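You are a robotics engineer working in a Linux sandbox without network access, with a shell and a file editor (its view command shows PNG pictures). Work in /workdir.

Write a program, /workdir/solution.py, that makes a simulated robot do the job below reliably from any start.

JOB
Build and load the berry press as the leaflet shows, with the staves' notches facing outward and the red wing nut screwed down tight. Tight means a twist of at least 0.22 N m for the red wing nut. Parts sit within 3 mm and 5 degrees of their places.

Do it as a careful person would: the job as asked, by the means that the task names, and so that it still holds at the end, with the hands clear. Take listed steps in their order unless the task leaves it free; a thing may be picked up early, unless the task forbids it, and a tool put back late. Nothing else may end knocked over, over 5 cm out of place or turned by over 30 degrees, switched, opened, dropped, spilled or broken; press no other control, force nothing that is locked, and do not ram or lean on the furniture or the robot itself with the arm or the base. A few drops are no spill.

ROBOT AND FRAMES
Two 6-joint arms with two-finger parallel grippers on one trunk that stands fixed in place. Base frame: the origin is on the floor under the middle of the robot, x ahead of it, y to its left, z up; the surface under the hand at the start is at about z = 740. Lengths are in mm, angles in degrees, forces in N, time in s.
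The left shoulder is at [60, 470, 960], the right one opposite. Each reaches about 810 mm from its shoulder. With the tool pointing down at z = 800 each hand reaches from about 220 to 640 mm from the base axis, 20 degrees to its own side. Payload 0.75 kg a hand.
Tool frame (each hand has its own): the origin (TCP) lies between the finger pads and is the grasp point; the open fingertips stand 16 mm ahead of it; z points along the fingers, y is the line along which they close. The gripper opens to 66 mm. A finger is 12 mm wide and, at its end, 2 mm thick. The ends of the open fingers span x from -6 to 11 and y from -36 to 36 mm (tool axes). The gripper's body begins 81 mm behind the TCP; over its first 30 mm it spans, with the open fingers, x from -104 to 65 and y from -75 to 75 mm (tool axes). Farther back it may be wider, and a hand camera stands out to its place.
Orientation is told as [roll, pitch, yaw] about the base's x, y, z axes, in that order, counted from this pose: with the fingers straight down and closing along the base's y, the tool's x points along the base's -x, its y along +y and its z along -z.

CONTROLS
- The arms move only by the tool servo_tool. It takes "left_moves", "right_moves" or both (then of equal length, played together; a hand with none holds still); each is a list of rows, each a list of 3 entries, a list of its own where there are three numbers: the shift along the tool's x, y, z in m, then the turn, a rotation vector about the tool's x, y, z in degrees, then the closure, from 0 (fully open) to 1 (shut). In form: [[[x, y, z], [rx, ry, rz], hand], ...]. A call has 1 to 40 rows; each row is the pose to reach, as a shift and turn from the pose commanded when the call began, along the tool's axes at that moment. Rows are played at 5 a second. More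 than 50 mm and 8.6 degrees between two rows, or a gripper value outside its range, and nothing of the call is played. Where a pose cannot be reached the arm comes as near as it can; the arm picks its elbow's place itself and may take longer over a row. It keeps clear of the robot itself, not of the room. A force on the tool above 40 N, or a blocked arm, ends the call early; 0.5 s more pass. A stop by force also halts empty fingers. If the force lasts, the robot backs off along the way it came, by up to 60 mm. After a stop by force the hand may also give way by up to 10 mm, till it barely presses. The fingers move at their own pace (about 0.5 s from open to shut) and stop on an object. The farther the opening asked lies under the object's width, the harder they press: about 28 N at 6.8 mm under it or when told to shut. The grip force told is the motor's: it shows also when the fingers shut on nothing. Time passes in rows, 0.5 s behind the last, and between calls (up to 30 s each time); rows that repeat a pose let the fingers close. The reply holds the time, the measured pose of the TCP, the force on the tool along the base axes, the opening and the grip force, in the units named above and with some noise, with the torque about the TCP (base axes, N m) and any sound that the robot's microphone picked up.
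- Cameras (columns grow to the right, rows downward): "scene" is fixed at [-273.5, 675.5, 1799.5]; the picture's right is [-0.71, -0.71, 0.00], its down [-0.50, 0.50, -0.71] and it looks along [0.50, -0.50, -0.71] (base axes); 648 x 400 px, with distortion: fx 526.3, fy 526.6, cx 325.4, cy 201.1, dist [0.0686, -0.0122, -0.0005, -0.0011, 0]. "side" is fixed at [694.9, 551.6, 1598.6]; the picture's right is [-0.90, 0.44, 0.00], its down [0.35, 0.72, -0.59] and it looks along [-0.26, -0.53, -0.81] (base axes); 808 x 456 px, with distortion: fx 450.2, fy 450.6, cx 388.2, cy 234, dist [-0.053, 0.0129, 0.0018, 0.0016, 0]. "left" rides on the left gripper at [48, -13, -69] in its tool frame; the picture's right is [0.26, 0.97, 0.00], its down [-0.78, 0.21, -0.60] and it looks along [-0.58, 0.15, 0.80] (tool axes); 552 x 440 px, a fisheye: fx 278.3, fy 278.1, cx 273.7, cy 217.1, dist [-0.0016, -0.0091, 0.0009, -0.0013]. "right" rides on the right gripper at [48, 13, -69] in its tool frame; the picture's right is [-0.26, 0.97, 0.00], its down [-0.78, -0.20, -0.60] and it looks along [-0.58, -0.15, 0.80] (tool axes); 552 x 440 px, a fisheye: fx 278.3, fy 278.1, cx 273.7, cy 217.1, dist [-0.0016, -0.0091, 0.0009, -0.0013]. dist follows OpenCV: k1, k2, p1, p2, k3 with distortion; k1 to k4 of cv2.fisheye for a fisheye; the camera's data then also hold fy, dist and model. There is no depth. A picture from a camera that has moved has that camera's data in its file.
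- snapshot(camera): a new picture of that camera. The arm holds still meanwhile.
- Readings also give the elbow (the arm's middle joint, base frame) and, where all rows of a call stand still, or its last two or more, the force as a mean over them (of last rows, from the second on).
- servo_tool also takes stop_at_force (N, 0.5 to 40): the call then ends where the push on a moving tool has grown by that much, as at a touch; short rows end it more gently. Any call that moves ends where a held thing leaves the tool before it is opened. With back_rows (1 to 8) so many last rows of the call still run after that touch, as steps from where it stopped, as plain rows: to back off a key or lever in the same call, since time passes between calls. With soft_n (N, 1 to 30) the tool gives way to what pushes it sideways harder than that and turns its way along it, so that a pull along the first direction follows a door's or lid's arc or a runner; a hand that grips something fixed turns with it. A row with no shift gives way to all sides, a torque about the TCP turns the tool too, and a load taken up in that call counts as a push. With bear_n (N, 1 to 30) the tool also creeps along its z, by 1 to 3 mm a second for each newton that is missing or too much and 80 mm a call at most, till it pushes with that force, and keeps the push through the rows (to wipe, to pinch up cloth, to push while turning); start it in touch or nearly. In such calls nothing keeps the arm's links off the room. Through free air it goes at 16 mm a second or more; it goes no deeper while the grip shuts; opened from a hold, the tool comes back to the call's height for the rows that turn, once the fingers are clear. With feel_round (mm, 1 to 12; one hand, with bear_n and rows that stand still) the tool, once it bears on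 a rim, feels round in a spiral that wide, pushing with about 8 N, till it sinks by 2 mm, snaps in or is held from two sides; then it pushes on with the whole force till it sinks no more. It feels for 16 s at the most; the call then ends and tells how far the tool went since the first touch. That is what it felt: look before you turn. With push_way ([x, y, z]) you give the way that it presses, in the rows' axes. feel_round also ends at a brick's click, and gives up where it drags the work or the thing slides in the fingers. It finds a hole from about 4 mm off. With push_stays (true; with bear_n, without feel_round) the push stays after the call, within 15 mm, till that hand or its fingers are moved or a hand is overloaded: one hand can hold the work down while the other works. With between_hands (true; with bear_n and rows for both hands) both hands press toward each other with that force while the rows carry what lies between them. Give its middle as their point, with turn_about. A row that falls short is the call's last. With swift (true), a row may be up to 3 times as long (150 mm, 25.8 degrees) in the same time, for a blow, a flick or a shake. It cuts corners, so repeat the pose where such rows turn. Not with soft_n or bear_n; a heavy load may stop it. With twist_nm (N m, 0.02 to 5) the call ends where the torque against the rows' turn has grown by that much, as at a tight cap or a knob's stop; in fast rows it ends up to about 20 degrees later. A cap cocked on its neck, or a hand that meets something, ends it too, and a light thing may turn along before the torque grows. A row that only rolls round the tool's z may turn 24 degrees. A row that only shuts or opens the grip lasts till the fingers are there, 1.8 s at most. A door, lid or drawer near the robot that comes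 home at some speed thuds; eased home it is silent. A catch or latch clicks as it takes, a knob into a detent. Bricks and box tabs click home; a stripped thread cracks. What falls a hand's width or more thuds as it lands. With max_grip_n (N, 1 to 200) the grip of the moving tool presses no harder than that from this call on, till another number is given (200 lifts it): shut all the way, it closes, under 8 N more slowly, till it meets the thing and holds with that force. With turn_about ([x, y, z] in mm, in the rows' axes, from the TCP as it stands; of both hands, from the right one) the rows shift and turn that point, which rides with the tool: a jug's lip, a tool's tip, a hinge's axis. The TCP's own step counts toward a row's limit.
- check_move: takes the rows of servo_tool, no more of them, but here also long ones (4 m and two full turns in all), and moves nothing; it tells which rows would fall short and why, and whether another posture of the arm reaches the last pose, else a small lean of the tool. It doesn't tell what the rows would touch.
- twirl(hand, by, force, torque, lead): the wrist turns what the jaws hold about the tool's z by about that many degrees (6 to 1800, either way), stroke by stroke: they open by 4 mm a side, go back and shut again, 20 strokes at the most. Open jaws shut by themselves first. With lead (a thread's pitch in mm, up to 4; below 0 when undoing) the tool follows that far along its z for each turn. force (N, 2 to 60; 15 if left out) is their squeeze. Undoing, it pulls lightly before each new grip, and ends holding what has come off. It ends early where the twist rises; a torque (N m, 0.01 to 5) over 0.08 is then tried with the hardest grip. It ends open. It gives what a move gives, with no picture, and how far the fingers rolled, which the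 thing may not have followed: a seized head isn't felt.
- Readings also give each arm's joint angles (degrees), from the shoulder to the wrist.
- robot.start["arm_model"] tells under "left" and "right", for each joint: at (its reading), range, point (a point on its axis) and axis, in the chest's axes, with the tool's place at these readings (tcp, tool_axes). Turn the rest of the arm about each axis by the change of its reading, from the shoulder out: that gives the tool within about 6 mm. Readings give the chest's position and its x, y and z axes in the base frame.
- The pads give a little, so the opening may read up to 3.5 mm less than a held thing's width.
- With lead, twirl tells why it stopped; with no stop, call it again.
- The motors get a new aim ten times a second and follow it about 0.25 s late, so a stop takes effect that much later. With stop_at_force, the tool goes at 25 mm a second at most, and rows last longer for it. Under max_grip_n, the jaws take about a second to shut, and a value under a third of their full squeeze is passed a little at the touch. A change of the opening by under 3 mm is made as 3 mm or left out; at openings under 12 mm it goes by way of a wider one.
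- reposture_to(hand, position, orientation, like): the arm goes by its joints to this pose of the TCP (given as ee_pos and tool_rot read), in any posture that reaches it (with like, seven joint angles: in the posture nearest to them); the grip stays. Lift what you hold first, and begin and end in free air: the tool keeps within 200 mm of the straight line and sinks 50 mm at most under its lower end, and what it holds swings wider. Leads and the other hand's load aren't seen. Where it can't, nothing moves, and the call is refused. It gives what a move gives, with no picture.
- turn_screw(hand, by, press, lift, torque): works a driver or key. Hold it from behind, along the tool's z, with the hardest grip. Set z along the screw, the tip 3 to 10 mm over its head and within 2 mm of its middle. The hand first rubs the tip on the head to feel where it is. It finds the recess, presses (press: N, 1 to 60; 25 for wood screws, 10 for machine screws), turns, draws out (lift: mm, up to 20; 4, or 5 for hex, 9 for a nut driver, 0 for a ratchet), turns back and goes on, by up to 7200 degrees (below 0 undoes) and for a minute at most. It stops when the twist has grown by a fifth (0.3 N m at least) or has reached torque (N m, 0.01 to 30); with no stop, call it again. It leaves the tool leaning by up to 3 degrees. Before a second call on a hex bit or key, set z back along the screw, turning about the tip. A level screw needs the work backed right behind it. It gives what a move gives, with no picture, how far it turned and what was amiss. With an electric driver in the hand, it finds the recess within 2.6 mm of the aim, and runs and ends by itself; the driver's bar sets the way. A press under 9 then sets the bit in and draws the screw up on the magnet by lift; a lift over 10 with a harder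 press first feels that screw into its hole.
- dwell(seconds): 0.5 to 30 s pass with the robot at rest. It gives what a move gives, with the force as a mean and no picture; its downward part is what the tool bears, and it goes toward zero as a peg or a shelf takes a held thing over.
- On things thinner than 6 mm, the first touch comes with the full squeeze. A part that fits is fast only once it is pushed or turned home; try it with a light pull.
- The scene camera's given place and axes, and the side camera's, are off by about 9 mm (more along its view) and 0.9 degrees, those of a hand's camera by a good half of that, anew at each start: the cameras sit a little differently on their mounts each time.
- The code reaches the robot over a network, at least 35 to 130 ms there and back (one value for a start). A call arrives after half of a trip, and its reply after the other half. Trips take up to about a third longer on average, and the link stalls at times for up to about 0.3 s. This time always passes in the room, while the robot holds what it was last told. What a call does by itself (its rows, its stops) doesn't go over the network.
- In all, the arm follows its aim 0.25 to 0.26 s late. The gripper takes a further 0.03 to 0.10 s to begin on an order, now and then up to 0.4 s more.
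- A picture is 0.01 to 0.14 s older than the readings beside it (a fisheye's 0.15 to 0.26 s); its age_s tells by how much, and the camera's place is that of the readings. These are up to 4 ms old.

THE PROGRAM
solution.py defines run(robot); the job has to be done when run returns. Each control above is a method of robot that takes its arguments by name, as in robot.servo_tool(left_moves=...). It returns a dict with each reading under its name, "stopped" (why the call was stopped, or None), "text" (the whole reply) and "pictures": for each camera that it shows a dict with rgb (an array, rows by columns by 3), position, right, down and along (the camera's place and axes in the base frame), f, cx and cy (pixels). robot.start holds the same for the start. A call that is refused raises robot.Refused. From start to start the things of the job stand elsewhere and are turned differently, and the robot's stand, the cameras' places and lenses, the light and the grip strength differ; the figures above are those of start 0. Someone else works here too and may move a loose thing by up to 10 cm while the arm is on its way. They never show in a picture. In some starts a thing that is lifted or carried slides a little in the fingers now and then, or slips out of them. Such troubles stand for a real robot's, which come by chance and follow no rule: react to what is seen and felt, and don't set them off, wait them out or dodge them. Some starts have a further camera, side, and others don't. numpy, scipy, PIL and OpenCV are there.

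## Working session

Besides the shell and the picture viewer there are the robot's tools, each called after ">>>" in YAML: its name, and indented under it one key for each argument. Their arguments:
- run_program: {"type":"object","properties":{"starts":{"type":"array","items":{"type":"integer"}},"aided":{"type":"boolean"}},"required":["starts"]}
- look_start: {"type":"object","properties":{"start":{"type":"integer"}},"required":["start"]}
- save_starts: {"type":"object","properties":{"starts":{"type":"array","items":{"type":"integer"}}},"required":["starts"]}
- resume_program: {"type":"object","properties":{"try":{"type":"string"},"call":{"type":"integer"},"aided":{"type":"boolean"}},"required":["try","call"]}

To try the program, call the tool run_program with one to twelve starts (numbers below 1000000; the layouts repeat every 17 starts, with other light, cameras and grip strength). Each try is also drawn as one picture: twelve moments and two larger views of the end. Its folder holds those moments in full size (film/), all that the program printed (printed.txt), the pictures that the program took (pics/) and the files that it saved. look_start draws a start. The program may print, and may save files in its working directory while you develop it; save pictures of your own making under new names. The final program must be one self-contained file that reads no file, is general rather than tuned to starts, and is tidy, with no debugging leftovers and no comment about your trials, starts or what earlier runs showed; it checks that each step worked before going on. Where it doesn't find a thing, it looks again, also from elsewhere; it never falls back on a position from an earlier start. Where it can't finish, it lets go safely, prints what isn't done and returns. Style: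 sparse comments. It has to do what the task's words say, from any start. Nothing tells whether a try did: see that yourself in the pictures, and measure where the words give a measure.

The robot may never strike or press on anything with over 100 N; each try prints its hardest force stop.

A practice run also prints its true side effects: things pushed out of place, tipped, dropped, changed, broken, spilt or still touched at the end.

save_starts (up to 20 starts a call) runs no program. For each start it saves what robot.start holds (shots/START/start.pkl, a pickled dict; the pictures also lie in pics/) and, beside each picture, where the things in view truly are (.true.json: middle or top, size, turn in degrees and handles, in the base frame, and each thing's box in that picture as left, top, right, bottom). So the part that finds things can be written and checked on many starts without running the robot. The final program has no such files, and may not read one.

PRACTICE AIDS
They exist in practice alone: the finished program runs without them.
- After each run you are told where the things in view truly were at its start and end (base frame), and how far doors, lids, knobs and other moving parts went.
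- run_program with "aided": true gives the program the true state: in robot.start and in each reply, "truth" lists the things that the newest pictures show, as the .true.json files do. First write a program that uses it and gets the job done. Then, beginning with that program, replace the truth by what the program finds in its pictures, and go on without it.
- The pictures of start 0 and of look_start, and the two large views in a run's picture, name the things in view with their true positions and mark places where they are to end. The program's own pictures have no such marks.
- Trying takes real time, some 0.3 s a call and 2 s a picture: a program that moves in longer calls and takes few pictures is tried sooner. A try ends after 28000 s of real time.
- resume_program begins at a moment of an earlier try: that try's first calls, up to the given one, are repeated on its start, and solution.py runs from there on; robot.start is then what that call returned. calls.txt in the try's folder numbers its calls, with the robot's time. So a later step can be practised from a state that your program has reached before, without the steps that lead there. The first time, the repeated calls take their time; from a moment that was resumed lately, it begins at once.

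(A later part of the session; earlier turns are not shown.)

```bash
cd /workdir && cat src/60_hands.py
```

```text
# ---------------------------------------------------------------- handling

SQUEEZE = {BAG: 18}
GENTLE = (7, 3)


class Handler(Planner):
    rack_known = False

    def roomy(self, arm, T):
        return self.relief().room(apply(T, hand_cloud(arm.side, OPEN))) >= 7.5

    def pick(self, thing, arm, grasp, T):
        """Looks at a part from just behind the grasp and takes it; False if it isn't as expected."""
        kind, twist = thing.kind, inv(thing.T) @ T
        hover = T @ grasp.T @ pose(z=-BACK)
        opening = OPEN if abs(wrap(yaw_of(twist), kind.period)) > 1 else grasp.opening
        wide = OPEN if self.roomy(arm, hover) else opening
        if abs(arm.width - wide) > 4:
            arm.open(wide)
        self.travel(arm, hover)
        if not self.sight(arm, thing) or max(gap(T, thing.T @ twist)) > 9:
            return False
        goal = thing.T @ twist @ grasp.entry
        near = goal @ pose(z=-28)
        arm.closure = 1 - opening / OPEN
        arm.follow(arm.line(goal @ pose(z=-38)) + arm.line(near, goal @ pose(z=-38)))
        arm.settle(near, within=1.2)
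        arm.move(goal, GENTLE)
        arm.settle(goal, within=1.8)
        arm.close(SQUEEZE.get(kind, 200))
        log('gripped', arm.width, grasp.width, arm.squeeze, change(goal, arm.tool))  #D
        if kind is STAVE and 12 < arm.width < 15:
            arm.open(17)
            arm.move(shifted(arm.tool, 5 * EZ), GENTLE)
            arm.close(200)
            log('gripped again', arm.width, change(goal, arm.tool))  #D
        if not -4.5 < arm.width - grasp.width < 3.5:
            self.release(arm, opening)
            return False
        arm.held, arm.grip, arm.girth = thing, inv(grasp.T), arm.width
        rise = thing.seat.depth + 5 if thing.seat else LIFT
        thing.seat, thing.amiss = None, False
        arm.move(shifted(arm.tool, rise * EZ), GENTLE, rest=0)
        return True

    def sight(self, arm, thing):
        """Measures a part's pose from near by; False if it isn't there."""
        kind = thing.kind
        mates = [t for t in self.of(kind) if norm(t.T[:3, 3] - thing.T[:3, 3]) < 110 and bool(t.seat) == bool(thing.seat)]
        doubt = (1.5, 1.5, 1, 2, 2, 3) if thing.seat else (1.5, 1.5, 0, 1, 1, 2) if kind is STAVE else (6, 6, 0, 0, 0, 6)
        view, bodies = self.look(arm, {t: doubt for t in mates}, bool(thing.seat), 26)
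        if kind is STAVE and not self.rack_known:
            self.rack_known = True
            self.flip_staves()
            flipped = self.look(arm, {t: doubt for t in mates}, False, 26, arm.view(view.pic))[1]
            log('rack', [round(sum(b[t].score for t in mates), 1) for b in (bodies, flipped)])  #D
            if sum(flipped[t].score - bodies[t].score for t in mates) > 0:
                return False
            self.flip_staves()
        good = merit(view, bodies[thing])
        log('sight', kind.name, 'score %.2f merit %.2f' % (bodies[thing].score, good), bodies[thing].d, change(arm.tool, view.tool))  #D
        if bodies[thing].score < 0.35 or good < 0.08:
            self.find(thing)
            return False
        arm.adopt(view)
        thing.T = bodies[thing].T
        return True

    def flip_staves(self):
        for thing in self.of(STAVE):
            thing.T = thing.T @ pose(yaw=180)

    def aim(self, arm, goal, seat, reach=6):
        """Looks at the held part and its seat; returns the tool pose that puts the one in the other."""
        doubts = {t: (0.7, 0.7, 0.5, 0.7, 0.7, 1) for t in self.things if t.seat and seat and seat.kind not in (BAG, STAVE)}
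        view, bodies = self.look(arm, doubts, bool(seat), reach)
        log('aim', 'press %.2f' % bodies['press'].score, change(arm.tool, view.tool), view.spread)  #D
        if seat:
            arm.adopt(view)
            arm.bias = 0.8 * arm.bias + 0.2 * arm.offset
        return goal @ inv(arm.grip)

    def align(self, arm, goal, seat, height):
        """Steadies the held part that high over its goal, by eye; returns the tool pose at the goal."""
        for _ in range(3):
            T = goal @ inv(arm.grip)
            arm.settle(lean_to_reach(arm.side, shifted(T, height * EZ), arm.grip[:3, 3]), arm.grip[:3, 3], 0.7 if seat else 3)
            if not seat:
                break
            T = self.aim(arm, goal, seat)
            d = arm.miss(shifted(T, height * EZ), arm.grip[:3, 3])
            log('gate', d)  #D
            if norm(d[:2]) < 1.1 and norm(d[3:]) < 2.2:
                break
        return T

    def present(self, arm, goal, seat):
        """Brings the held part to rest just over the mouth of its seat; returns the tool pose at the goal."""
        depth = seat.depth if seat else 2
        aside = (self.base @ seat.at)[:3, :3] @ seat.aside if seat else np.zeros(3)
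        T = goal @ inv(arm.grip)
        self.travel(arm, lean_to_reach(arm.side, shifted(T, aside + (depth + 16) * EZ), arm.grip[:3, 3]))
        T = self.aim(arm, goal, seat, 16)
        over, gate = (lean_to_reach(arm.side, shifted(T, (depth + h) * EZ), arm.grip[:3, 3]) for h in (14, 4))
        arm.follow(arm.line(over) + arm.line(gate, over), GENTLE)
        return self.align(arm, goal, seat, depth + 4)

    @staticmethod
    def sink(arm, T, height):
        """Lowers the held part straight down to that height over its goal; returns the height it has reached."""
        arm.move(shifted(arm.tool, (arm.miss(T, arm.grip[:3, 3])[2] + height) * EZ), CREEP, rest=1)
        log('sunk to', height, arm.miss(T, arm.grip[:3, 3]), arm.force)  #D
        return -arm.miss(T, arm.grip[:3, 3])[2]

    def lower(self, arm, goal, seat):
        """Takes the held part to its goal; False if it hangs on the way."""
        T, fall = self.present(arm, goal, seat), seat.fall if seat else 0
        if seat and self.sink(arm, T, seat.depth - 10) > seat.depth - 3:
            return False
        if seat and not seat.guides:
            if seat.depth > 20 and self.sink(arm, T, 5) > 12:
                return False
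            T = self.align(arm, goal, seat, 5)
        return any(self.sink(arm, T, fall - 2) < fall + limit for limit in (1.5, 4.5))

    def put(self, arm, grasp, goal, seat):
        thing = arm.held
        for _ in range(5):
            if self.lower(arm, goal, seat):
                break
            arm.sag = SAG
            arm.move(shifted(arm.tool, (arm.miss(goal @ inv(arm.grip), arm.grip[:3, 3])[2] + (seat.depth if seat else 0) + 10) * EZ), GENTLE)
        else:
            raise Unfinished('the ' + thing.kind.name + ' would not go down')
        thing.T, thing.seat = goal, seat
        self.release(arm, grasp.opening + 2)
        if seat:
            self.inspect(arm, thing)

    def release(self, arm, opening):
        arm.ease()
        arm.open(opening)
        hover = arm.tool @ pose(z=-BACK)
        arm.move(hover, (10, 3), rest=0)
        if self.roomy(arm, hover):
            arm.open()

    def inspect(self, arm, thing):
        """Measures how a part sits in its seat, and marks it if it has to be set again."""
        view, bodies = self.look(arm, {thing: (2, 2, 3, 3, 3, 3)}, True, 12)
        arm.adopt(view)
        middle, body = pose(*thing.kind.middle), bodies[thing]
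        d = change(thing.T @ middle, body.T @ middle)
        log('PLACED', thing.kind.name, 'score %.2f merit %.2f' % (body.score, merit(view, body)), d)  #D
        askew = thing.kind in (BAG, HOOP, BOARD, BLOCK) and abs(d[5]) > 3.5
        thing.T, thing.amiss = body.T, askew or d[2] > 4 or (not thing.seat.guides and norm(d[:2]) > 2.3)

    def recover(self, arm, thing):
        """After a move that was cut short: lifts the hand clear, and finds the part again if it has fallen."""
        dropped = arm.held and arm.width < arm.girth / 2
        log('RECOVER', thing.kind.name, 'held' * bool(arm.held), 'dropped' * bool(dropped), arm.tool[:3, 3], arm.width)  #D
        arm.sync()
        if dropped:
            thing.T, arm.held = pose(*(arm.tool @ arm.grip)[:2, 3], thing.kind.level, yaw_of(arm.tool @ arm.grip)), None
        elif not arm.held:
            arm.open(max(arm.width, 14))
        arm.move(lean_to_reach(arm.side, shifted(arm.tool, 30 * EZ), np.zeros(3)), GENTLE)
        if dropped:
            arm.move(lean_to_reach(arm.side, shifted(arm.tool, 40 * EZ), np.zeros(3)))
            arm.open()
            self.find(thing)
```

```bash
cd /workdir && cat src/50_bench.py src/55_planner.py
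```

```text
# ---------------------------------------------------------------- the bench

class Seat:
    """A place on the press: its pose on the base, the depth to which it holds a part, the side it is approached from,
    whether it guides the part, and the height from which the part slides home by itself."""

    def __init__(self, kind, at, depth, aside=(0, 0, 0), guides=False, fall=0.0):
        self.kind, self.at, self.depth, self.aside = kind, at, depth, np.array(aside, float)
        self.guides, self.fall = guides, fall


LOAD = FLOOR + 62
SEATS = {
    BAG: [Seat(BAG, pose(yaw=a) @ pose(y=29.5, z=FLOOR), 17.5, (0, 12, 0)) for a in (0, 180)],
    STAVE: [Seat(STAVE, pose(yaw=a) @ pose(y=62.7, z=FLOOR), 17.5, (0, 8, 0), True) for a in range(0, 360, 36)],
    HOOP: [Seat(HOOP, pose(z=FLOOR + 77.6), 18, guides=True, fall=7)],
    BOARD: [Seat(BOARD, pose(yaw=a) @ pose(y=27.2, z=LOAD), 33, (0, 12, 0)) for a in (0, 180)],
    BLOCK: [Seat(BLOCK, pose(yaw=a) @ pose(x=24, z=LOAD + 13.7), 27, (10, 0, 0)) for a in (0, 180)],
    PLATE: [Seat(PLATE, pose(z=LOAD + 49.7), SPINDLE_TOP - LOAD - 49.7, guides=True)],
    NUT: [Seat(NUT, pose(z=SPINDLE_TOP - 3), 3, guides=True)],
}
SWEEPS = ([(-5, 250, -5), (25, 250, -5), (55, 270, -5), (55, 470, 8), (25, 470, 8), (-5, 470, 8)],
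          [(-20, 380, 0), (10, 360, 0), (40, 360, 0), (70, 400, 0), (40, 520, 15), (10, 520, 15), (10, 210, -15), (40, 210, -15)])
ARM_DOUBT = (4, 4, 3, 0.6, 0.6, 0.6)


class Unfinished(Exception):
    pass


class Bench:
    """What is known of the table, and the ways to look at it and to move over it."""

    def __init__(self, robot):
        self.arms = {side: Arm(robot, side) for side in SHOULDER}
        self.base = self.front = self.busy = None
        self.things, self.fixtures, self.walls = [], [], np.zeros((0, 3))

    def of(self, kind):
        return [thing for thing in self.things if thing.kind is kind]

    def relief(self, *without):
        press = apply(self.base, np.vstack([BASE.skin(1.5), SPINDLE.skin(1.5), SPOUT.skin(1.5)]))
        loose = [thing.points() for thing in self.things + self.fixtures if thing not in without]
        return Relief(np.vstack([press, self.walls + 330 * EZ] + loose))

    @staticmethod
    def outlook(side, angle, radius, tilt, z=1030):
        angle *= -np.sign(SHOULDER[side][1])
        return pose(*(SHOULDER[side] + polar(angle, radius))[:2], z, angle) @ turn(EY * -tilt) @ DOWN

    def cloud(self, arm):
        """Points of the hand and its load in the tool's frame, and the lowest of them."""
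        if arm.held:
            shape = arm.held.kind.shape
            return np.vstack([hand_cloud(arm.side, round(arm.width)), apply(arm.grip, shape.skin(4))]), arm.grip[:3, 3]
        return hand_cloud(arm.side, round(arm.width)), np.array([4.0, 0, 16])

    def travel(self, arm, goal):
        if self.busy not in (None, arm):
            self.park(self.busy)
        self.busy = arm
        if not arm.synced:
            arm.sync()
        path = route(arm.side, arm.tool, goal, *self.cloud(arm), self.relief(arm.held))
        arm.sag = SAG
        arm.follow(path, CARRY if arm.held else FAST)
        drift, arm.offset = arm.offset - arm.bias, arm.bias
        log('arrived', change(goal, forward(arm.side, arm.q + arm.offset + drift)))  #D

    def park(self, arm):
        self.busy = None
        goal = self.outlook(arm.side, -10, 260, 0, 1060)
        if self.base is None:
            arm.follow([joints(arm.side, goal)], FAST, 0)
        else:
            self.travel(arm, goal)
        self.busy = None

    def sweep(self, arm, outlooks):
        shots = []
        for place in outlooks:
            goal = self.outlook(arm.side, *place)
            if self.base is None:
                arm.follow([joints(arm.side, goal)], FAST)
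            else:
                self.travel(arm, goal)
            shots.append((arm.picture(), arm.q))
        self.park(arm)
        return shots

    def survey(self):
        """Looks the table over, tunes cameras and arms on the base, and notes where the parts are."""
        for arm in self.arms.values():
            arm.sync()
            self.park(arm)
        shots = {arm: [] for arm in self.arms.values()}
        for outlooks in SWEEPS:
            for arm in shots:
                shots[arm] += self.sweep(arm, outlooks)
                arm.tune_camera(shots[arm])
            base, offsets = calibrate([arm.view(*shot) for arm in shots for shot in shots[arm]])
            if base is None:
                continue
            self.base, self.things, self.fixtures = base, [], []
            for arm in shots:
                arm.offset = arm.bias = offsets[arm.side]
            views = [arm.view(*shot) for arm in shots for shot in shots[arm]]
            self.front, self.walls = floor_plan(views)
            log('base', offset(base), offsets, 'front', self.front)  #D
            if min([self.gather(views, kind) for kind in (HOOP, STAVE, BAG, NUT, PLATE, BLOCK, BOARD)]) > 0.3:
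                break
        if self.base is None:
            raise Unfinished('the press base was not found')

    def overlooks(self, p):
        """Arms and tool poses from which a point of the table and its surroundings can be seen."""
        side = min(SHOULDER, key=lambda side: norm(p - SHOULDER[side]))
        reach, inward = (p - SHOULDER[side])[:2], -np.sign(SHOULDER[side][1])
        for aslant, short in ((0, 70), (14, 150), (-14, 150), (0, 0)):
            radius = np.clip(norm(reach) - short, 210, 470)
            tilt = np.clip((norm(reach) - short - radius) / 6, -15, 20)
            yield self.arms[side], self.outlook(side, np.clip(inward * heading(reach) + aslant, -30, 70), radius, tilt)

    def find(self, thing):
        """Looks for a part that isn't where it was thought to be: first near that place, then all over the table."""
        kind, p, views = thing.kind, thing.T[:3, 3], []
        log('LOST', kind.name, p)  #D
        self.things.remove(thing)
        ghost = Thing(kind, thing.T)
        tours = [[place] for place in self.overlooks(p)]
        tours += [[(arm, self.outlook(side, *place)) for place in sweep] for sweep in SWEEPS for side, arm in self.arms.items()]
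        for tour in tours:
            self.fixtures.append(ghost)
            for arm, goal in tour:
                self.travel(arm, goal)
                views.append(arm.view())
            self.fixtures.remove(ghost)
            if self.gather(views[-len(tour):], kind):
                return
        raise Unfinished('the ' + kind.name + ' was not found again')

    def vacant(self, kind, T):
        """Whether a part could lie there, going by the others."""
        p = apply(T, kind.middle)
        near = [t for t in self.things if np.linalg.norm((t.points() - p)[:, :2], axis=1).min() < 8]
        return not near and norm((p - self.base[:3, 3])[:2]) > 80 and p[0] > self.front - 50

    def gather(self, views, kind):
        """Adds the missing parts of a kind that the views show; returns the least merit among them."""
        merits = [1.0]
        for group, fixture in ((STAVE_ROWS, RACK), (BAG_PAIR, TRAY)):
            if group.shape is kind.shape and not self.of(kind):
                best = max((body for view in views for body in spot(view, group)), key=lambda b: b.merit, default=None)
                if best and best.merit > 0.2:
                    facing = best.T @ pose(yaw=180 * (best.T[0, 1] > 0))
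                    self.things += [Thing(kind, facing @ at) for _, at in group.parts]
                    self.fixtures.append(Thing(fixture, best.T))
                    merits.append(best.merit)
                    log('group', group.name, offset(best.T), best.merit)  #D
        if len(self.of(kind)) < len(SEATS[kind]):
            for body in sorted((body for view in views for body in spot(view, kind)), key=lambda b: -b.merit):
                if len(self.of(kind)) < len(SEATS[kind]) and body.merit > 0.2 and self.vacant(kind, body.T):
                    self.things.append(Thing(kind, body.T))
                    merits.append(body.merit)
                    log('found', kind.name, offset(body.T), body.merit)  #D
        return min(merits) * (len(self.of(kind)) == len(SEATS[kind]))

    @staticmethod
    def feel_grip(arm, view):
        """Measures how the part sits in the fingers."""
        hoop = arm.held.kind is HOOP
        body = Body(arm.held.kind.parts, arm.grip, (2.5, 0.7, 2.5, 4 if hoop else 1.5, 5, 2.5), held=True, pivot=pose(4, 0, 8))
        swing(view, body, [span(6, 2), [0], span(6, 2), span(8 if hoop else 2, 2), span(12, 1.5), [0]])
        fit(view, [body], reach=6)
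        log('grip %.2f' % body.score, body.d)  #D
        arm.grip = body.T
        return Body(body.parts, body.T, held=True)

    def look(self, arm, doubts=None, press=False, reach=14, view=None):
        """Fits the held part, the press and the doubted things to a picture; returns the view and the bodies."""
        view, doubts = view or arm.view(), doubts or {}
        view.masks['oak'] = view.mask('tan' if press or arm.held else 'glossy oak')
        bodies = {'press': Body(PRESS, self.base, seen=press)}
        for thing in self.things:
            if thing is arm.held:
                bodies[thing] = self.feel_grip(arm, view)
            elif norm(thing.T[:3, 3] - view.camera[:3, 3]) < 330 or thing in doubts:
                middle = pose(*apply(thing.T, thing.kind.middle), yaw_of(thing.T))
                bodies[thing] = Body(thing.kind.parts, thing.T, doubts.get(thing, 0), pivot=middle, seen=thing in doubts)
        fit(view, list(bodies.values()), ARM_DOUBT, reach)
        show(view, bodies)  #D
        return view, bodies


# ---------------------------------------------------------------- choosing moves

LIFT = 20.0


class Planner(Bench):
    @staticmethod
    def holds(kind, T, relief, rise, how=station):
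        """Cost and pose for each arm and grasp that can hold a part there."""
        found = {(side, grasp): how(side, kind, T, grasp, relief, rise) for side in SHOULDER for grasp in GRASPS[kind]}
        return {key: value for key, value in found.items() if value[0] < np.inf}

    def takes(self, thing):
        """The ways to take a part from where it is."""
        relief = self.relief(thing)
        found = self.holds(thing.kind, thing.T, relief, LIFT)
        if thing.kind is BLOCK and not thing.seat and min([cost for cost, _ in found.values()], default=np.inf) > 4:
            askew = self.holds(BLOCK, thing.T, relief, LIFT, skewed)
            found = {key: value for key, value in askew.items() if key[1].width < 30} | found
        return found

    def spots(self, kind, relief, order):
        """Free poses on the table, in the order of a cost of their places."""
        places = [np.array([x, y, TABLE]) for x in np.arange(self.front + kind.radius - 10, 640, 20) for y in range(-600, 601, 20)]
        cloud = kind.shape.skin(4) * [1, 1, 0]
        for p in sorted(places, key=order)[:500]:
            for yaw in range(0, kind.period, 45):
                if relief.room(apply(pose(*p, yaw), cloud)) >= 12:
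                    yield pose(*p, yaw)

    def halts(self, kind, seat, relief):
        """Where a part may be put down to be taken up anew: the pose, and the seat if it is one."""
        if kind is STAVE:
            return [(self.base @ s.at, s) for s in SEATS[STAVE] if s is not seat and all(t.seat is not s for t in self.things)]
        return ((T, None) for T in self.spots(kind, relief, lambda p: max(norm((p - s)[:2]) for s in SHOULDER.values())))

    def plan(self, things, seat):
        """The next move toward filling a seat: thing, arm, grasp, the thing's pose, its goal and the seat there."""
        kind, picks, options = seat.kind, {thing: self.takes(thing) for thing in things}, []
        if kind is STAVE:
            awkward = [t for t in things if picks[t] and min(cost + key[1].cost * 9 for key, (cost, _) in picks[t].items()) > 9]
            things = [t for t in things if t.seat] or awkward or things
        relief = self.relief(*things[:len(things) == 1], *[t for t in things if t.seat is seat])
        if kind is HOOP:
            relief = self.relief(*things, *self.of(STAVE))
        ends = self.holds(kind, self.base @ seat.at, relief, seat.depth + 5, partial(station, period=15) if kind is NUT else station)
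        if kind is NUT:
            ends = {key: (0, T) for key, (_, T) in ends.items() if key[1] is GRASPS[NUT][0]}

        def pair(thing, places, then, there):
            for key in picks[thing].keys() & places.keys():
                cost = picks[thing][key][0] + places[key][0] + key[1].cost + then
                options.append((cost, thing, self.arms[key[0]], key[1], picks[thing][key][1], places[key][1], there))
        for thing in things:
            pair(thing, ends, 0, seat)
        if ends and min([o[0] for o in options], default=99) > 11:
            thing = min(things, key=lambda t: min([cost for cost, _ in picks[t].values()], default=np.inf))
            first, last = (sorted(d, key=lambda key: d[key][0] + key[1].cost)[:14] for d in (picks[thing], ends))
            relief, enough = self.relief(thing), len(options) + 100
            for T, there in self.halts(kind, seat, relief) if first else ():
                onward = min(station(side, kind, T, grasp, relief, LIFT)[0] + ends[side, grasp][0] + grasp.cost for side, grasp in last)
                if onward < np.inf:
                    places = {key: station(key[0], kind, T, key[1], relief, LIFT + 5) for key in first}
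                    pair(thing, {key: place for key, place in places.items() if place[0] < np.inf}, onward + 3, there)
                if len(options) > enough:
                    break
        best = min(options, key=lambda o: o[0], default=[np.inf])
        log('plan', kind.name, SEATS[kind].index(seat), 'cost %.1f' % best[0], len(ends), [len(p) for p in picks.values()])  #D
        return best[1:] if best[0] < np.inf else None

    @staticmethod
    def awkwardness(p):
        """About how many extra moves the job takes with the base at this point."""
        left, right = (norm((p - SHOULDER[side])[:2]) for side in ('left', 'right'))
        ring = np.array([p + polar(a, 62) for a in range(0, 360, 18)])
        far = [np.linalg.norm((ring - SHOULDER[side])[:, :2], axis=1) > 564 for side in ('left', 'right')]
        if min(left, right) > 530 or (far[0] & far[1]).any():
            return 100 + min(left, right) / 100
        return far[0].sum() * 0.6 + np.clip((right - 570) / 16, 0, 7)

    def better_place(self):
        """A pull on the base that pays, if any: the arm, the shift, and the parts that lie in the way."""
        here = self.base[:3, 3]
        movable = [t for t in self.things if t.kind not in (STAVE, BAG)]
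        fixed = np.vstack([t.points()[::5] for t in self.things + self.fixtures if t not in movable] + [self.walls])
        trees = [cKDTree(P[:, :2]) for P in [fixed] + [t.points()[::5] for t in movable]]
        feet = np.vstack([BASE.skin(4), SPOUT.skin(4)]) @ self.base[:3, :3].T
        feet = feet[np.linalg.norm(feet[:, :2], axis=1) > 100][::4, :2]

        def room(p):
            return np.array([min(tree.query(feet + p[:2])[0].min(), tree.query(p[:2])[0] - 98) for tree in trees])
        needed, best = np.minimum(room(here) - 1, 12), (self.awkwardness(here), None, None, [])
        for side, aslant, length in product(SHOULDER, (0, 6, -6, 12, -12), range(20, 200, 10)):
            shift = polar(heading(SHOULDER[side] - here) + aslant, length)
            goal = here + shift
            cost = max(self.awkwardness(goal + polar(a, 7)) for a in (-45, 45)) + 1 + length / 120 + abs(aslant) / 24
            if cost >= best[0] or goal[0] < min(self.front + 100, here[0]) or room(goal)[0] < 18:
                continue
            blocked = (room(goal) < 18) | (np.array([room(p) for p in np.linspace(here, goal, 10)]) < needed).any(0)
            cost += 2.5 * blocked.sum()
            if not blocked[0] and cost < best[0] and self.rim_grasp(side, shift) is not None:
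                best = cost, side, shift, [t for t, b in zip(movable, blocked[1:]) if b]
        return best[1:]

    def clearing(self, thing, shift):
        """A move that takes a part out of the way of the base."""
        kind, relief = thing.kind, self.relief(thing)
        picks = self.takes(thing)
        first = sorted(picks, key=lambda key: picks[key][0] + key[1].cost)[:10]
        track = np.linspace(self.base[:3, 3], self.base[:3, 3] + shift, 10)
        home = SHOULDER[min(SHOULDER, key=lambda side: norm(thing.T[:3, 3] - SHOULDER[side]))]

        def order(p):
            close = np.linalg.norm(track - p, axis=1).min() < 145 + kind.radius
            return norm(p - thing.T[:3, 3]) + 3 * max(0, abs(norm((p - home)[:2]) - 430) - 110) + 1e4 * close
        for T in self.spots(kind, relief, order):
            for side, grasp in first:
                cost, goal = station(side, kind, T, grasp, relief, LIFT + 5)
                if cost < 3.5:
                    return thing, self.arms[side], grasp, picks[side, grasp][1], goal, None
        return None

    def rim_grasp(self, side, shift):
        """A tool pose on the base's rim from which an arm can draw it that way."""
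        poses = [pose(*self.base[:3, 3], heading(shift)) @ Grasp((94.2, 0, 59.5), yaw, 0, 5).T for yaw in (90, 270)]
        return next((T for T in poses if reachable(side, T) and reachable(side, shifted(T, 1.3 * shift))), None)
```

```bash
cd /workdir && cat src/45_plan.py src/40_arm.py
```

```text
# ---------------------------------------------------------------- planning

class Grasp:
    """The tool's pose on a part, with the fingertip pads at a point of it."""

    def __init__(self, point, yaw, tilt, width, slack=12.0, cost=0.0, pad=(4, 0, 8), aside=(0, 0, 0)):
        self.T = pose(*point, yaw) @ turn(EY * tilt) @ DOWN @ pose(*np.negative(pad))
        self.entry = pose(*aside) @ self.T
        self.width, self.opening, self.cost = width, min(width + slack, OPEN), cost


TILTS = (0, 12, -12, 24, -24, 35, -35, 45, -45)
GRASPS = {
    STAVE: [Grasp((0, -2.7, 87.5), yaw, tilt, 8.6, 5.5, aside=(0, -1, 0)) for yaw in (0, 180) for tilt in TILTS]
    + [Grasp((0, y, z), yaw, tilt, 29, 7, 1.0) for y, z in ((-2, 88), (0, 83)) for yaw in (90, 270) for tilt in TILTS],
    BAG: [Grasp((x, -0.5, 44), yaw, tilt, 36.5 - x * x / 200, 9, abs(x) / 12)
          for x in (0, 19, -19, 24, -24) for yaw in (0, 180) for tilt in TILTS],
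    HOOP: [Grasp(polar(a, r, 11.5), a + yaw, tilt, width, 8, cost) for yaw in (90, 270) for tilt in TILTS[:5]
           for a, r, width, cost in [(0, 79.2, 24.5, 0)] + [(a, 70, 6, 1) for a in (36, 72, 108, 144)]],
    BOARD: [Grasp((0, 1.5, 31), yaw, tilt, 15.5, 9) for yaw in range(0, 360, 30) for tilt in TILTS],
    BLOCK: [Grasp((0, 0, 26), 0, tilt, 56) for tilt in TILTS]
    + [Grasp((0, y, 26), 90, tilt, 24, 9, abs(y) / 20) for y in (0, 14, -14) for tilt in TILTS],
    PLATE: [Grasp((0, 0, 16), 0, tilt, 31.6, 16) for tilt in TILTS],
    NUT: [Grasp((0, 0, 15), 0, tilt, 33.2, 16) for tilt in TILTS]
    + [Grasp((0, 0, 16), yaw, tilt, 33.2, 16, 1.0) for yaw in (30, -30) for tilt in TILTS[1:7]],
}
BACK = 45.0


class Thing:
    def __init__(self, kind, T):
        self.kind, self.T, self.seat, self.amiss = kind, T, None, False

    def points(self):
        return apply(self.T, self.kind.shape.skin(1.5))


class Relief:
    """The heights of all that stands on the table, widened by several margins."""

    CELL, CORNER, SIZE = 1.5, np.array([60.0, -900.0]), (600, 1200)
    MARGINS = (1.5, 3, 4.5, 7.5, 12, 18)

    def __init__(self, points):
        heights = np.full(self.SIZE, TABLE - 20, np.float32)
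        np.maximum.at(heights, self.cells(points), points[:, 2])
        discs = [cv2.getStructuringElement(cv2.MORPH_ELLIPSE, (int(2 * m / self.CELL) + 1,) * 2) for m in self.MARGINS]
        self.levels = [cv2.dilate(heights, disc) + m / 2 for m, disc in zip(self.MARGINS, discs)]

    def cells(self, P):
        return tuple(np.clip((P[:, :2] - self.CORNER) / self.CELL, 0, np.subtract(self.SIZE, 1)).astype(int).T)

    def room(self, P):
        """The widest margin that all the points keep."""
        cells, room = self.cells(P), 0.0
        for margin, level in zip(self.MARGINS, self.levels):
            if (P[:, 2] <= level[cells]).any():
                break
            room = margin
        return room


def forearm(side, q):
    """Points along the underside of the forearm."""
    T = pose(*SHOULDER[side], q[0]) @ turn(EY * q[1]) @ pose(*UPPER) @ turn(EY * q[2])
    return apply(T, [(20, y, z) for y in (-20, 0, 20) for z in range(100, 320, 20)]) - 15 * EZ


def reachable(side, T):
    w = wrist(side, T)
    if norm(w) > REACH or norm(w[:2]) < 170 or w[0] < 70:
        return False
    q = joints(side, T)
    return abs(q[3]) < 80 and 15 < q[4] < 120 and abs(q[5]) < 166


def lean_to_reach(side, T, point):
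    """The pose, tipped toward the shoulder about a point of the tool as far as the arm's length needs."""
    pivot, axis = pose(*apply(T, point)), unit(np.cross(wrist(side, T), EZ))
    for angle in np.arange(0, 40, 0.5):
        leaned = pivot @ turn(axis * angle) @ inv(pivot) @ T
        if norm(wrist(side, leaned)) <= REACH:
            break
    return leaned


def rate(side, T, opening, relief, rise):
    """What it costs to have the fingers open at a pose, come there from behind and rise from there; inf if it can't be."""
    lean = lean_of(T @ DOWN)
    if lean > 50 or norm(wrist(side, shifted(T, rise * EZ))) > REACH or not reachable(side, T):
        return np.inf
    P, q = apply(T, hand_cloud(side, opening)), joints(side, T)
    if P[:, 2].min() < TABLE + 2 or P[:len(HANDS[side].skin(7)), 2].min() < TABLE + 12 or relief.room(forearm(side, q)) < 18:
        return np.inf
    room = relief.room(P)
    for back in (15, 30, BACK) if room and lean > 1 else ():
        room = min(room, relief.room(P - back * T[:3, 2]))
    if not room:
        return np.inf
    return 9 / room + (lean / 30) ** 2 + max(0, norm(wrist(side, T)) - 570) / 20 + (q[5] / 200) ** 2 + max(0, 30 - q[4]) / 10


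def station(side, kind, T, grasp, relief, rise, period=None):
    """The best way to hold a part at a pose, among those that its symmetry allows: cost and the part's pose."""
    poses = [T @ pose(yaw=a) for a in range(0, 360, period or kind.period)]
    return min(((rate(side, P @ grasp.T, grasp.opening, relief, rise), P) for P in poses), key=lambda option: option[0])


def skewed(side, kind, T, grasp, relief, rise):
    """The best way to take a loose block askew, so that the closing fingers turn it square."""
    poses = [(abs(a) / 8, T @ pose(yaw=a + b)) for a in (15, -15, 28, -28) for b in (0, 180)]
    return min(((extra + rate(side, P @ grasp.T, OPEN, relief, rise), P) for extra, P in poses), key=lambda option: option[0])


def route(side, start, goal, cloud, point, relief):
    """Joint angles from one tool pose up, over all that is in the way and down to another."""
    def raised(T, level):
        for _ in range(3):
            T = lean_to_reach(side, shifted(T, EZ * max(0, level - apply(T, cloud)[:, 2].min())), point)
        return T

    def column(T, level):
        low = apply(T, cloud)[:, 2].min()
        return [T] + [raised(T, z) for z in np.arange(level, low, -12)[::-1]]

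    def across(stops, level):
        Q = [joints(side, T) for T in stops]
        Q = np.vstack([np.linspace(a, b, int(np.abs((b - a) * [3, 3, 3, 1, 1, 0.5]).max() / 6) + 2) for a, b in zip(Q, Q[1:])])
        return [raised(forward(side, q), level) for q in Q]

    for near in (None, 340):
        for level in (800, 830, 860, 885, 910, 940, 975, 1000):
            up, down = column(start, level), column(goal, level)[::-1]
            stops = [up[-1], down[0]]
            if near:
                pulled = [shifted(T, unit(wrist(side, T) * [1, 1, 0]) * min(0, near - norm(wrist(side, T)[:2]))) for T in stops]
                stops[1:1] = pulled
            over = across(stops, level)
            if all(relief.room(np.vstack([apply(T, cloud), forearm(side, joints(side, T))])) >= 12 for T in over):
                return [joints(side, T) for T in up + over + down]
    log('NO FREE ROUTE')  #D
    return [joints(side, T) for T in up + over + down]


# ---------------------------------------------------------------- arms

OPEN = 66.0
SAG = np.array([0, 1.05, 0.55, 0, 0, 0])
FRICTION = np.array([0.12, 0.75, 0.4, 0.15, 0.15, 0.15])
MOUNTS = {'left': motion(np.array([47.7, -12.55, -69.1, -31.169, -23.951, 72.437])),
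          'right': motion(np.array([47.4, 12.55, -69.85, -25.687, -33.353, 100.797]))}
FAST, CARRY, SLOW, CREEP = (46, 8.2), (34, 7), (12, 4), (4, 2)


class Slipped(Exception):
    """A move was cut short, or a part left the fingers."""


class Arm:
    """One arm. Poses are true ones: the joints' offsets, sag and friction are allowed for here."""

    def __init__(self, robot, side):
        self.robot, self.side = robot, side
        self.mount, self.white = MOUNTS[side], np.zeros(3)
        self.offset = self.bias = self.way = np.zeros(6)
        self.sag, self.closure, self.command, self.synced = SAG, 0.0, None, False
        self.held = self.grip = self.girth = None
        self.note(robot.start)
        self.command = self.q

    def note(self, reply):
        T = np.eye(4)
        T[:3, :3] = Rotation.from_euler('xyz', reply[self.side + '_tool_rot'], degrees=True).as_matrix()
        T[:3, 3] = reply[self.side + '_ee_pos']
        self.reply, self.q = reply, joints(self.side, T @ DOWN)
        self.width, self.squeeze = reply[self.side + '_gripper_width'], reply[self.side + '_grasp_force']
        self.force = np.array(reply[self.side + '_force'])

    @property
    def tool(self):
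        return forward(self.side, self.q + self.offset)

    def sync(self):
        """Makes the commanded pose a known one."""
        T = forward(self.side, self.q - SAG) @ DOWN
        try:
            self.note(self.robot.reposture_to(hand=self.side, position=T[:3, 3].tolist(),
                                              orientation=Rotation.from_matrix(T[:3, :3]).as_euler('xyz', degrees=True).tolist()))
        except self.robot.Refused:
            return
        self.command, self.synced = joints(self.side, T @ DOWN), True

    def play(self, rows, command, **options):
        self.note(self.robot.servo_tool(**{self.side + '_moves': rows}, **options))
        self.command = command
        if self.reply['stopped']:
            log('STOPPED', self.reply['stopped'])  #D
            why, self.command, self.synced = self.reply['stopped'], self.q - SAG / 2, False
            self.sag, self.way = SAG, np.zeros(6)
            raise Slipped(why)

    def send(self, commands, **options):
        """Plays joint commands as rows, in as few calls as may be."""
        while commands:
            poses = [forward(self.side, q) for q in [self.command] + commands[:40]]
            n = (np.cumsum([gap(a, b)[1] for a, b in zip(poses, poses[1:])]) < 176).sum()
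            steps = [offset(inv(poses[0]) @ T) for T in poses[1:n + 1]]
            self.play([[(d[:3] / 1000).tolist(), d[3:].tolist(), self.closure] for d in steps], commands[n - 1], **options)
            commands = commands[n:]

    def roll(self, angle, pace, **options):
        angles = np.linspace(0, angle, int(abs(angle) / pace) + 2)[1:]
        rows = [[[0, 0, 0], [0, 0, float(a)], self.closure] for a in angles]
        self.play(rows, self.command + [0, 0, 0, 0, 0, angle], **options)

    def rows(self, path, pace):
        """Commands, a row apart, along a path of true joint angles; friction is led by its width."""
        q, line = self.q, [self.command]
        for goal in np.asarray(path) - self.offset:
            self.way = np.where(np.abs(goal - q) > 0.04, np.sign(goal - q), self.way)
            q = np.where(np.abs(goal - q) > 0.04, goal, q)
            end = q - self.sag + FRICTION * self.way
            line.extend(np.linspace(line[-1], end, int(np.abs(end - line[-1]).max() / 3) + 2)[1:])
        poses = [forward(self.side, q) for q in line]
        length = np.cumsum([0] + [max(np.divide(gap(a, b), pace)) + 1e-6 for a, b in zip(poses, poses[1:])])
        marks = np.linspace(0, length[-1], int(length[-1]) + 2)[1:]
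        return list(np.transpose([np.interp(marks, length, column) for column in np.transpose(line)]))

    def follow(self, path, pace=SLOW, rest=2, **options):
        rows = self.rows(path, pace)
        self.send(rows + rows[-1:] * rest, **options)
        sag = np.clip(self.q - self.command + FRICTION * self.way, SAG - 0.6, SAG + 0.6)
        self.sag = self.sag + (sag - self.sag) * [0.5, 1, 1, 0.3, 0.3, 0.3]

    def line(self, goal, start=None):
        """Joint angles along a straight move of the tool."""
        start = self.tool if start is None else start
        d = change(start, goal)
        steps = np.linspace(0, 1, int(norm(d[:3]) / 12) + 2)[1:]
        return [joints(self.side, shifted(pose(*start[:3, 3]) @ turn(d[3:] * s) @ pose(*-start[:3, 3]) @ start, d[:3] * s))
                for s in steps]

    def move(self, goal, pace=SLOW, **options):
        self.follow(self.line(goal), pace, **options)

    def miss(self, goal, point):
        return np.r_[apply(goal, point) - apply(self.tool, point), change(self.tool, goal)[3:]]

    def settle(self, goal, point=np.zeros(3), within=0.5):
        """Brings a point that rides with the tool to its place; the wrist, with least friction, does the last bit."""
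        for _ in range(3):
            d = self.miss(goal, point)
            if norm(d[:2]) < 3.5 and abs(d[2]) < 2 and norm(d[3:5]) < 1.2:
                break
            self.move(goal)
        for _ in range(4):
            d = self.miss(goal, point)
            if norm(d[:2]) < within and abs(d[5]) < 0.8:
                break
            J = jacobian(self.side, self.q + self.offset)
            J[:3] += np.cross(np.radians(J[3:].T), self.tool[:3, :3] @ point).T
            weight = np.array([3, 3, 0.2, 0.3, 0.3, 1])
            dq = np.linalg.lstsq(J[:, 3:] * weight[:, None], d * weight, rcond=None)[0]
            self.way = self.way * [0, 0, 0, 1, 1, 1]
            self.follow([self.q + self.offset + np.r_[0, 0, 0, np.clip(dq, -2, 2)]], rest=1)
        log('settled', self.miss(goal, point))  #D

    def ease(self):
        """Takes the strain off the joints, where the hand is."""
        self.sag, self.way = SAG, np.zeros(6)
        self.send(self.rows([self.q + self.offset], SLOW))

    def open(self, width=OPEN):
        self.held, self.closure = None, 1 - min(width, OPEN) / OPEN
        for _ in range(3):
            try:
                return self.send([self.command] * 3, max_grip_n=200)
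            except Slipped:
                self.sync()

    def close(self, force):
        self.closure = 1.0
        self.send([self.command] * 3, max_grip_n=force)

    def picture(self):
        return self.robot.snapshot(camera=self.side)['pictures'][self.side]

    def view(self, pic=None, q=None, width=None):
        q = self.q if q is None else q
        view = View(pic or self.picture(), forward(self.side, q + self.offset), self.mount, self.white,
                    fingers(width or self.width, held=True, seen=0))
        view.side, view.q = self.side, q
        return view

    def adopt(self, view):
        """Takes the tool pose that a fit has found."""
        self.offset = joints(self.side, view.tool) - view.q

    def tune_camera(self, shots):
        """The table's colour, and the camera's place as the open fingers show it."""
        grid = np.mgrid[60:500:6, 20:200:6].reshape(2, -1).T
        samples = []
        for pic, q in shots:
            view = self.view(pic, q)
            P = view.on_level(grid, TABLE)
            u, v = grid[view.lens.inside(grid) & (P[:, 0] > 300) & (P[:, 0] < 620) & (np.abs(P[:, 1]) < 560)].T
            samples.append(np.log(pic['rgb'][v, u] + 10.0))
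        self.white = np.median(np.vstack(samples), 0)
        mean = dict(shots[0][0], rgb=np.mean([pic['rgb'] for pic, _ in shots], 0))
        fits = []
        for depth in (0, -6, 6):
            view, pair = View(mean, np.eye(4), MOUNTS[self.side] @ pose(z=depth), self.white), fingers(self.width)
            fit(view, pair, (4, 4, 4, 0.35, 0.35, 0.35), reach=36)
            fits.append((min(finger.score for finger in pair), view.camera))
        self.mount = max(fits, key=lambda f: f[0])[1]
        log(self.side, 'mount', change(MOUNTS[self.side], self.mount), [round(f[0], 2) for f in fits])  #D
```

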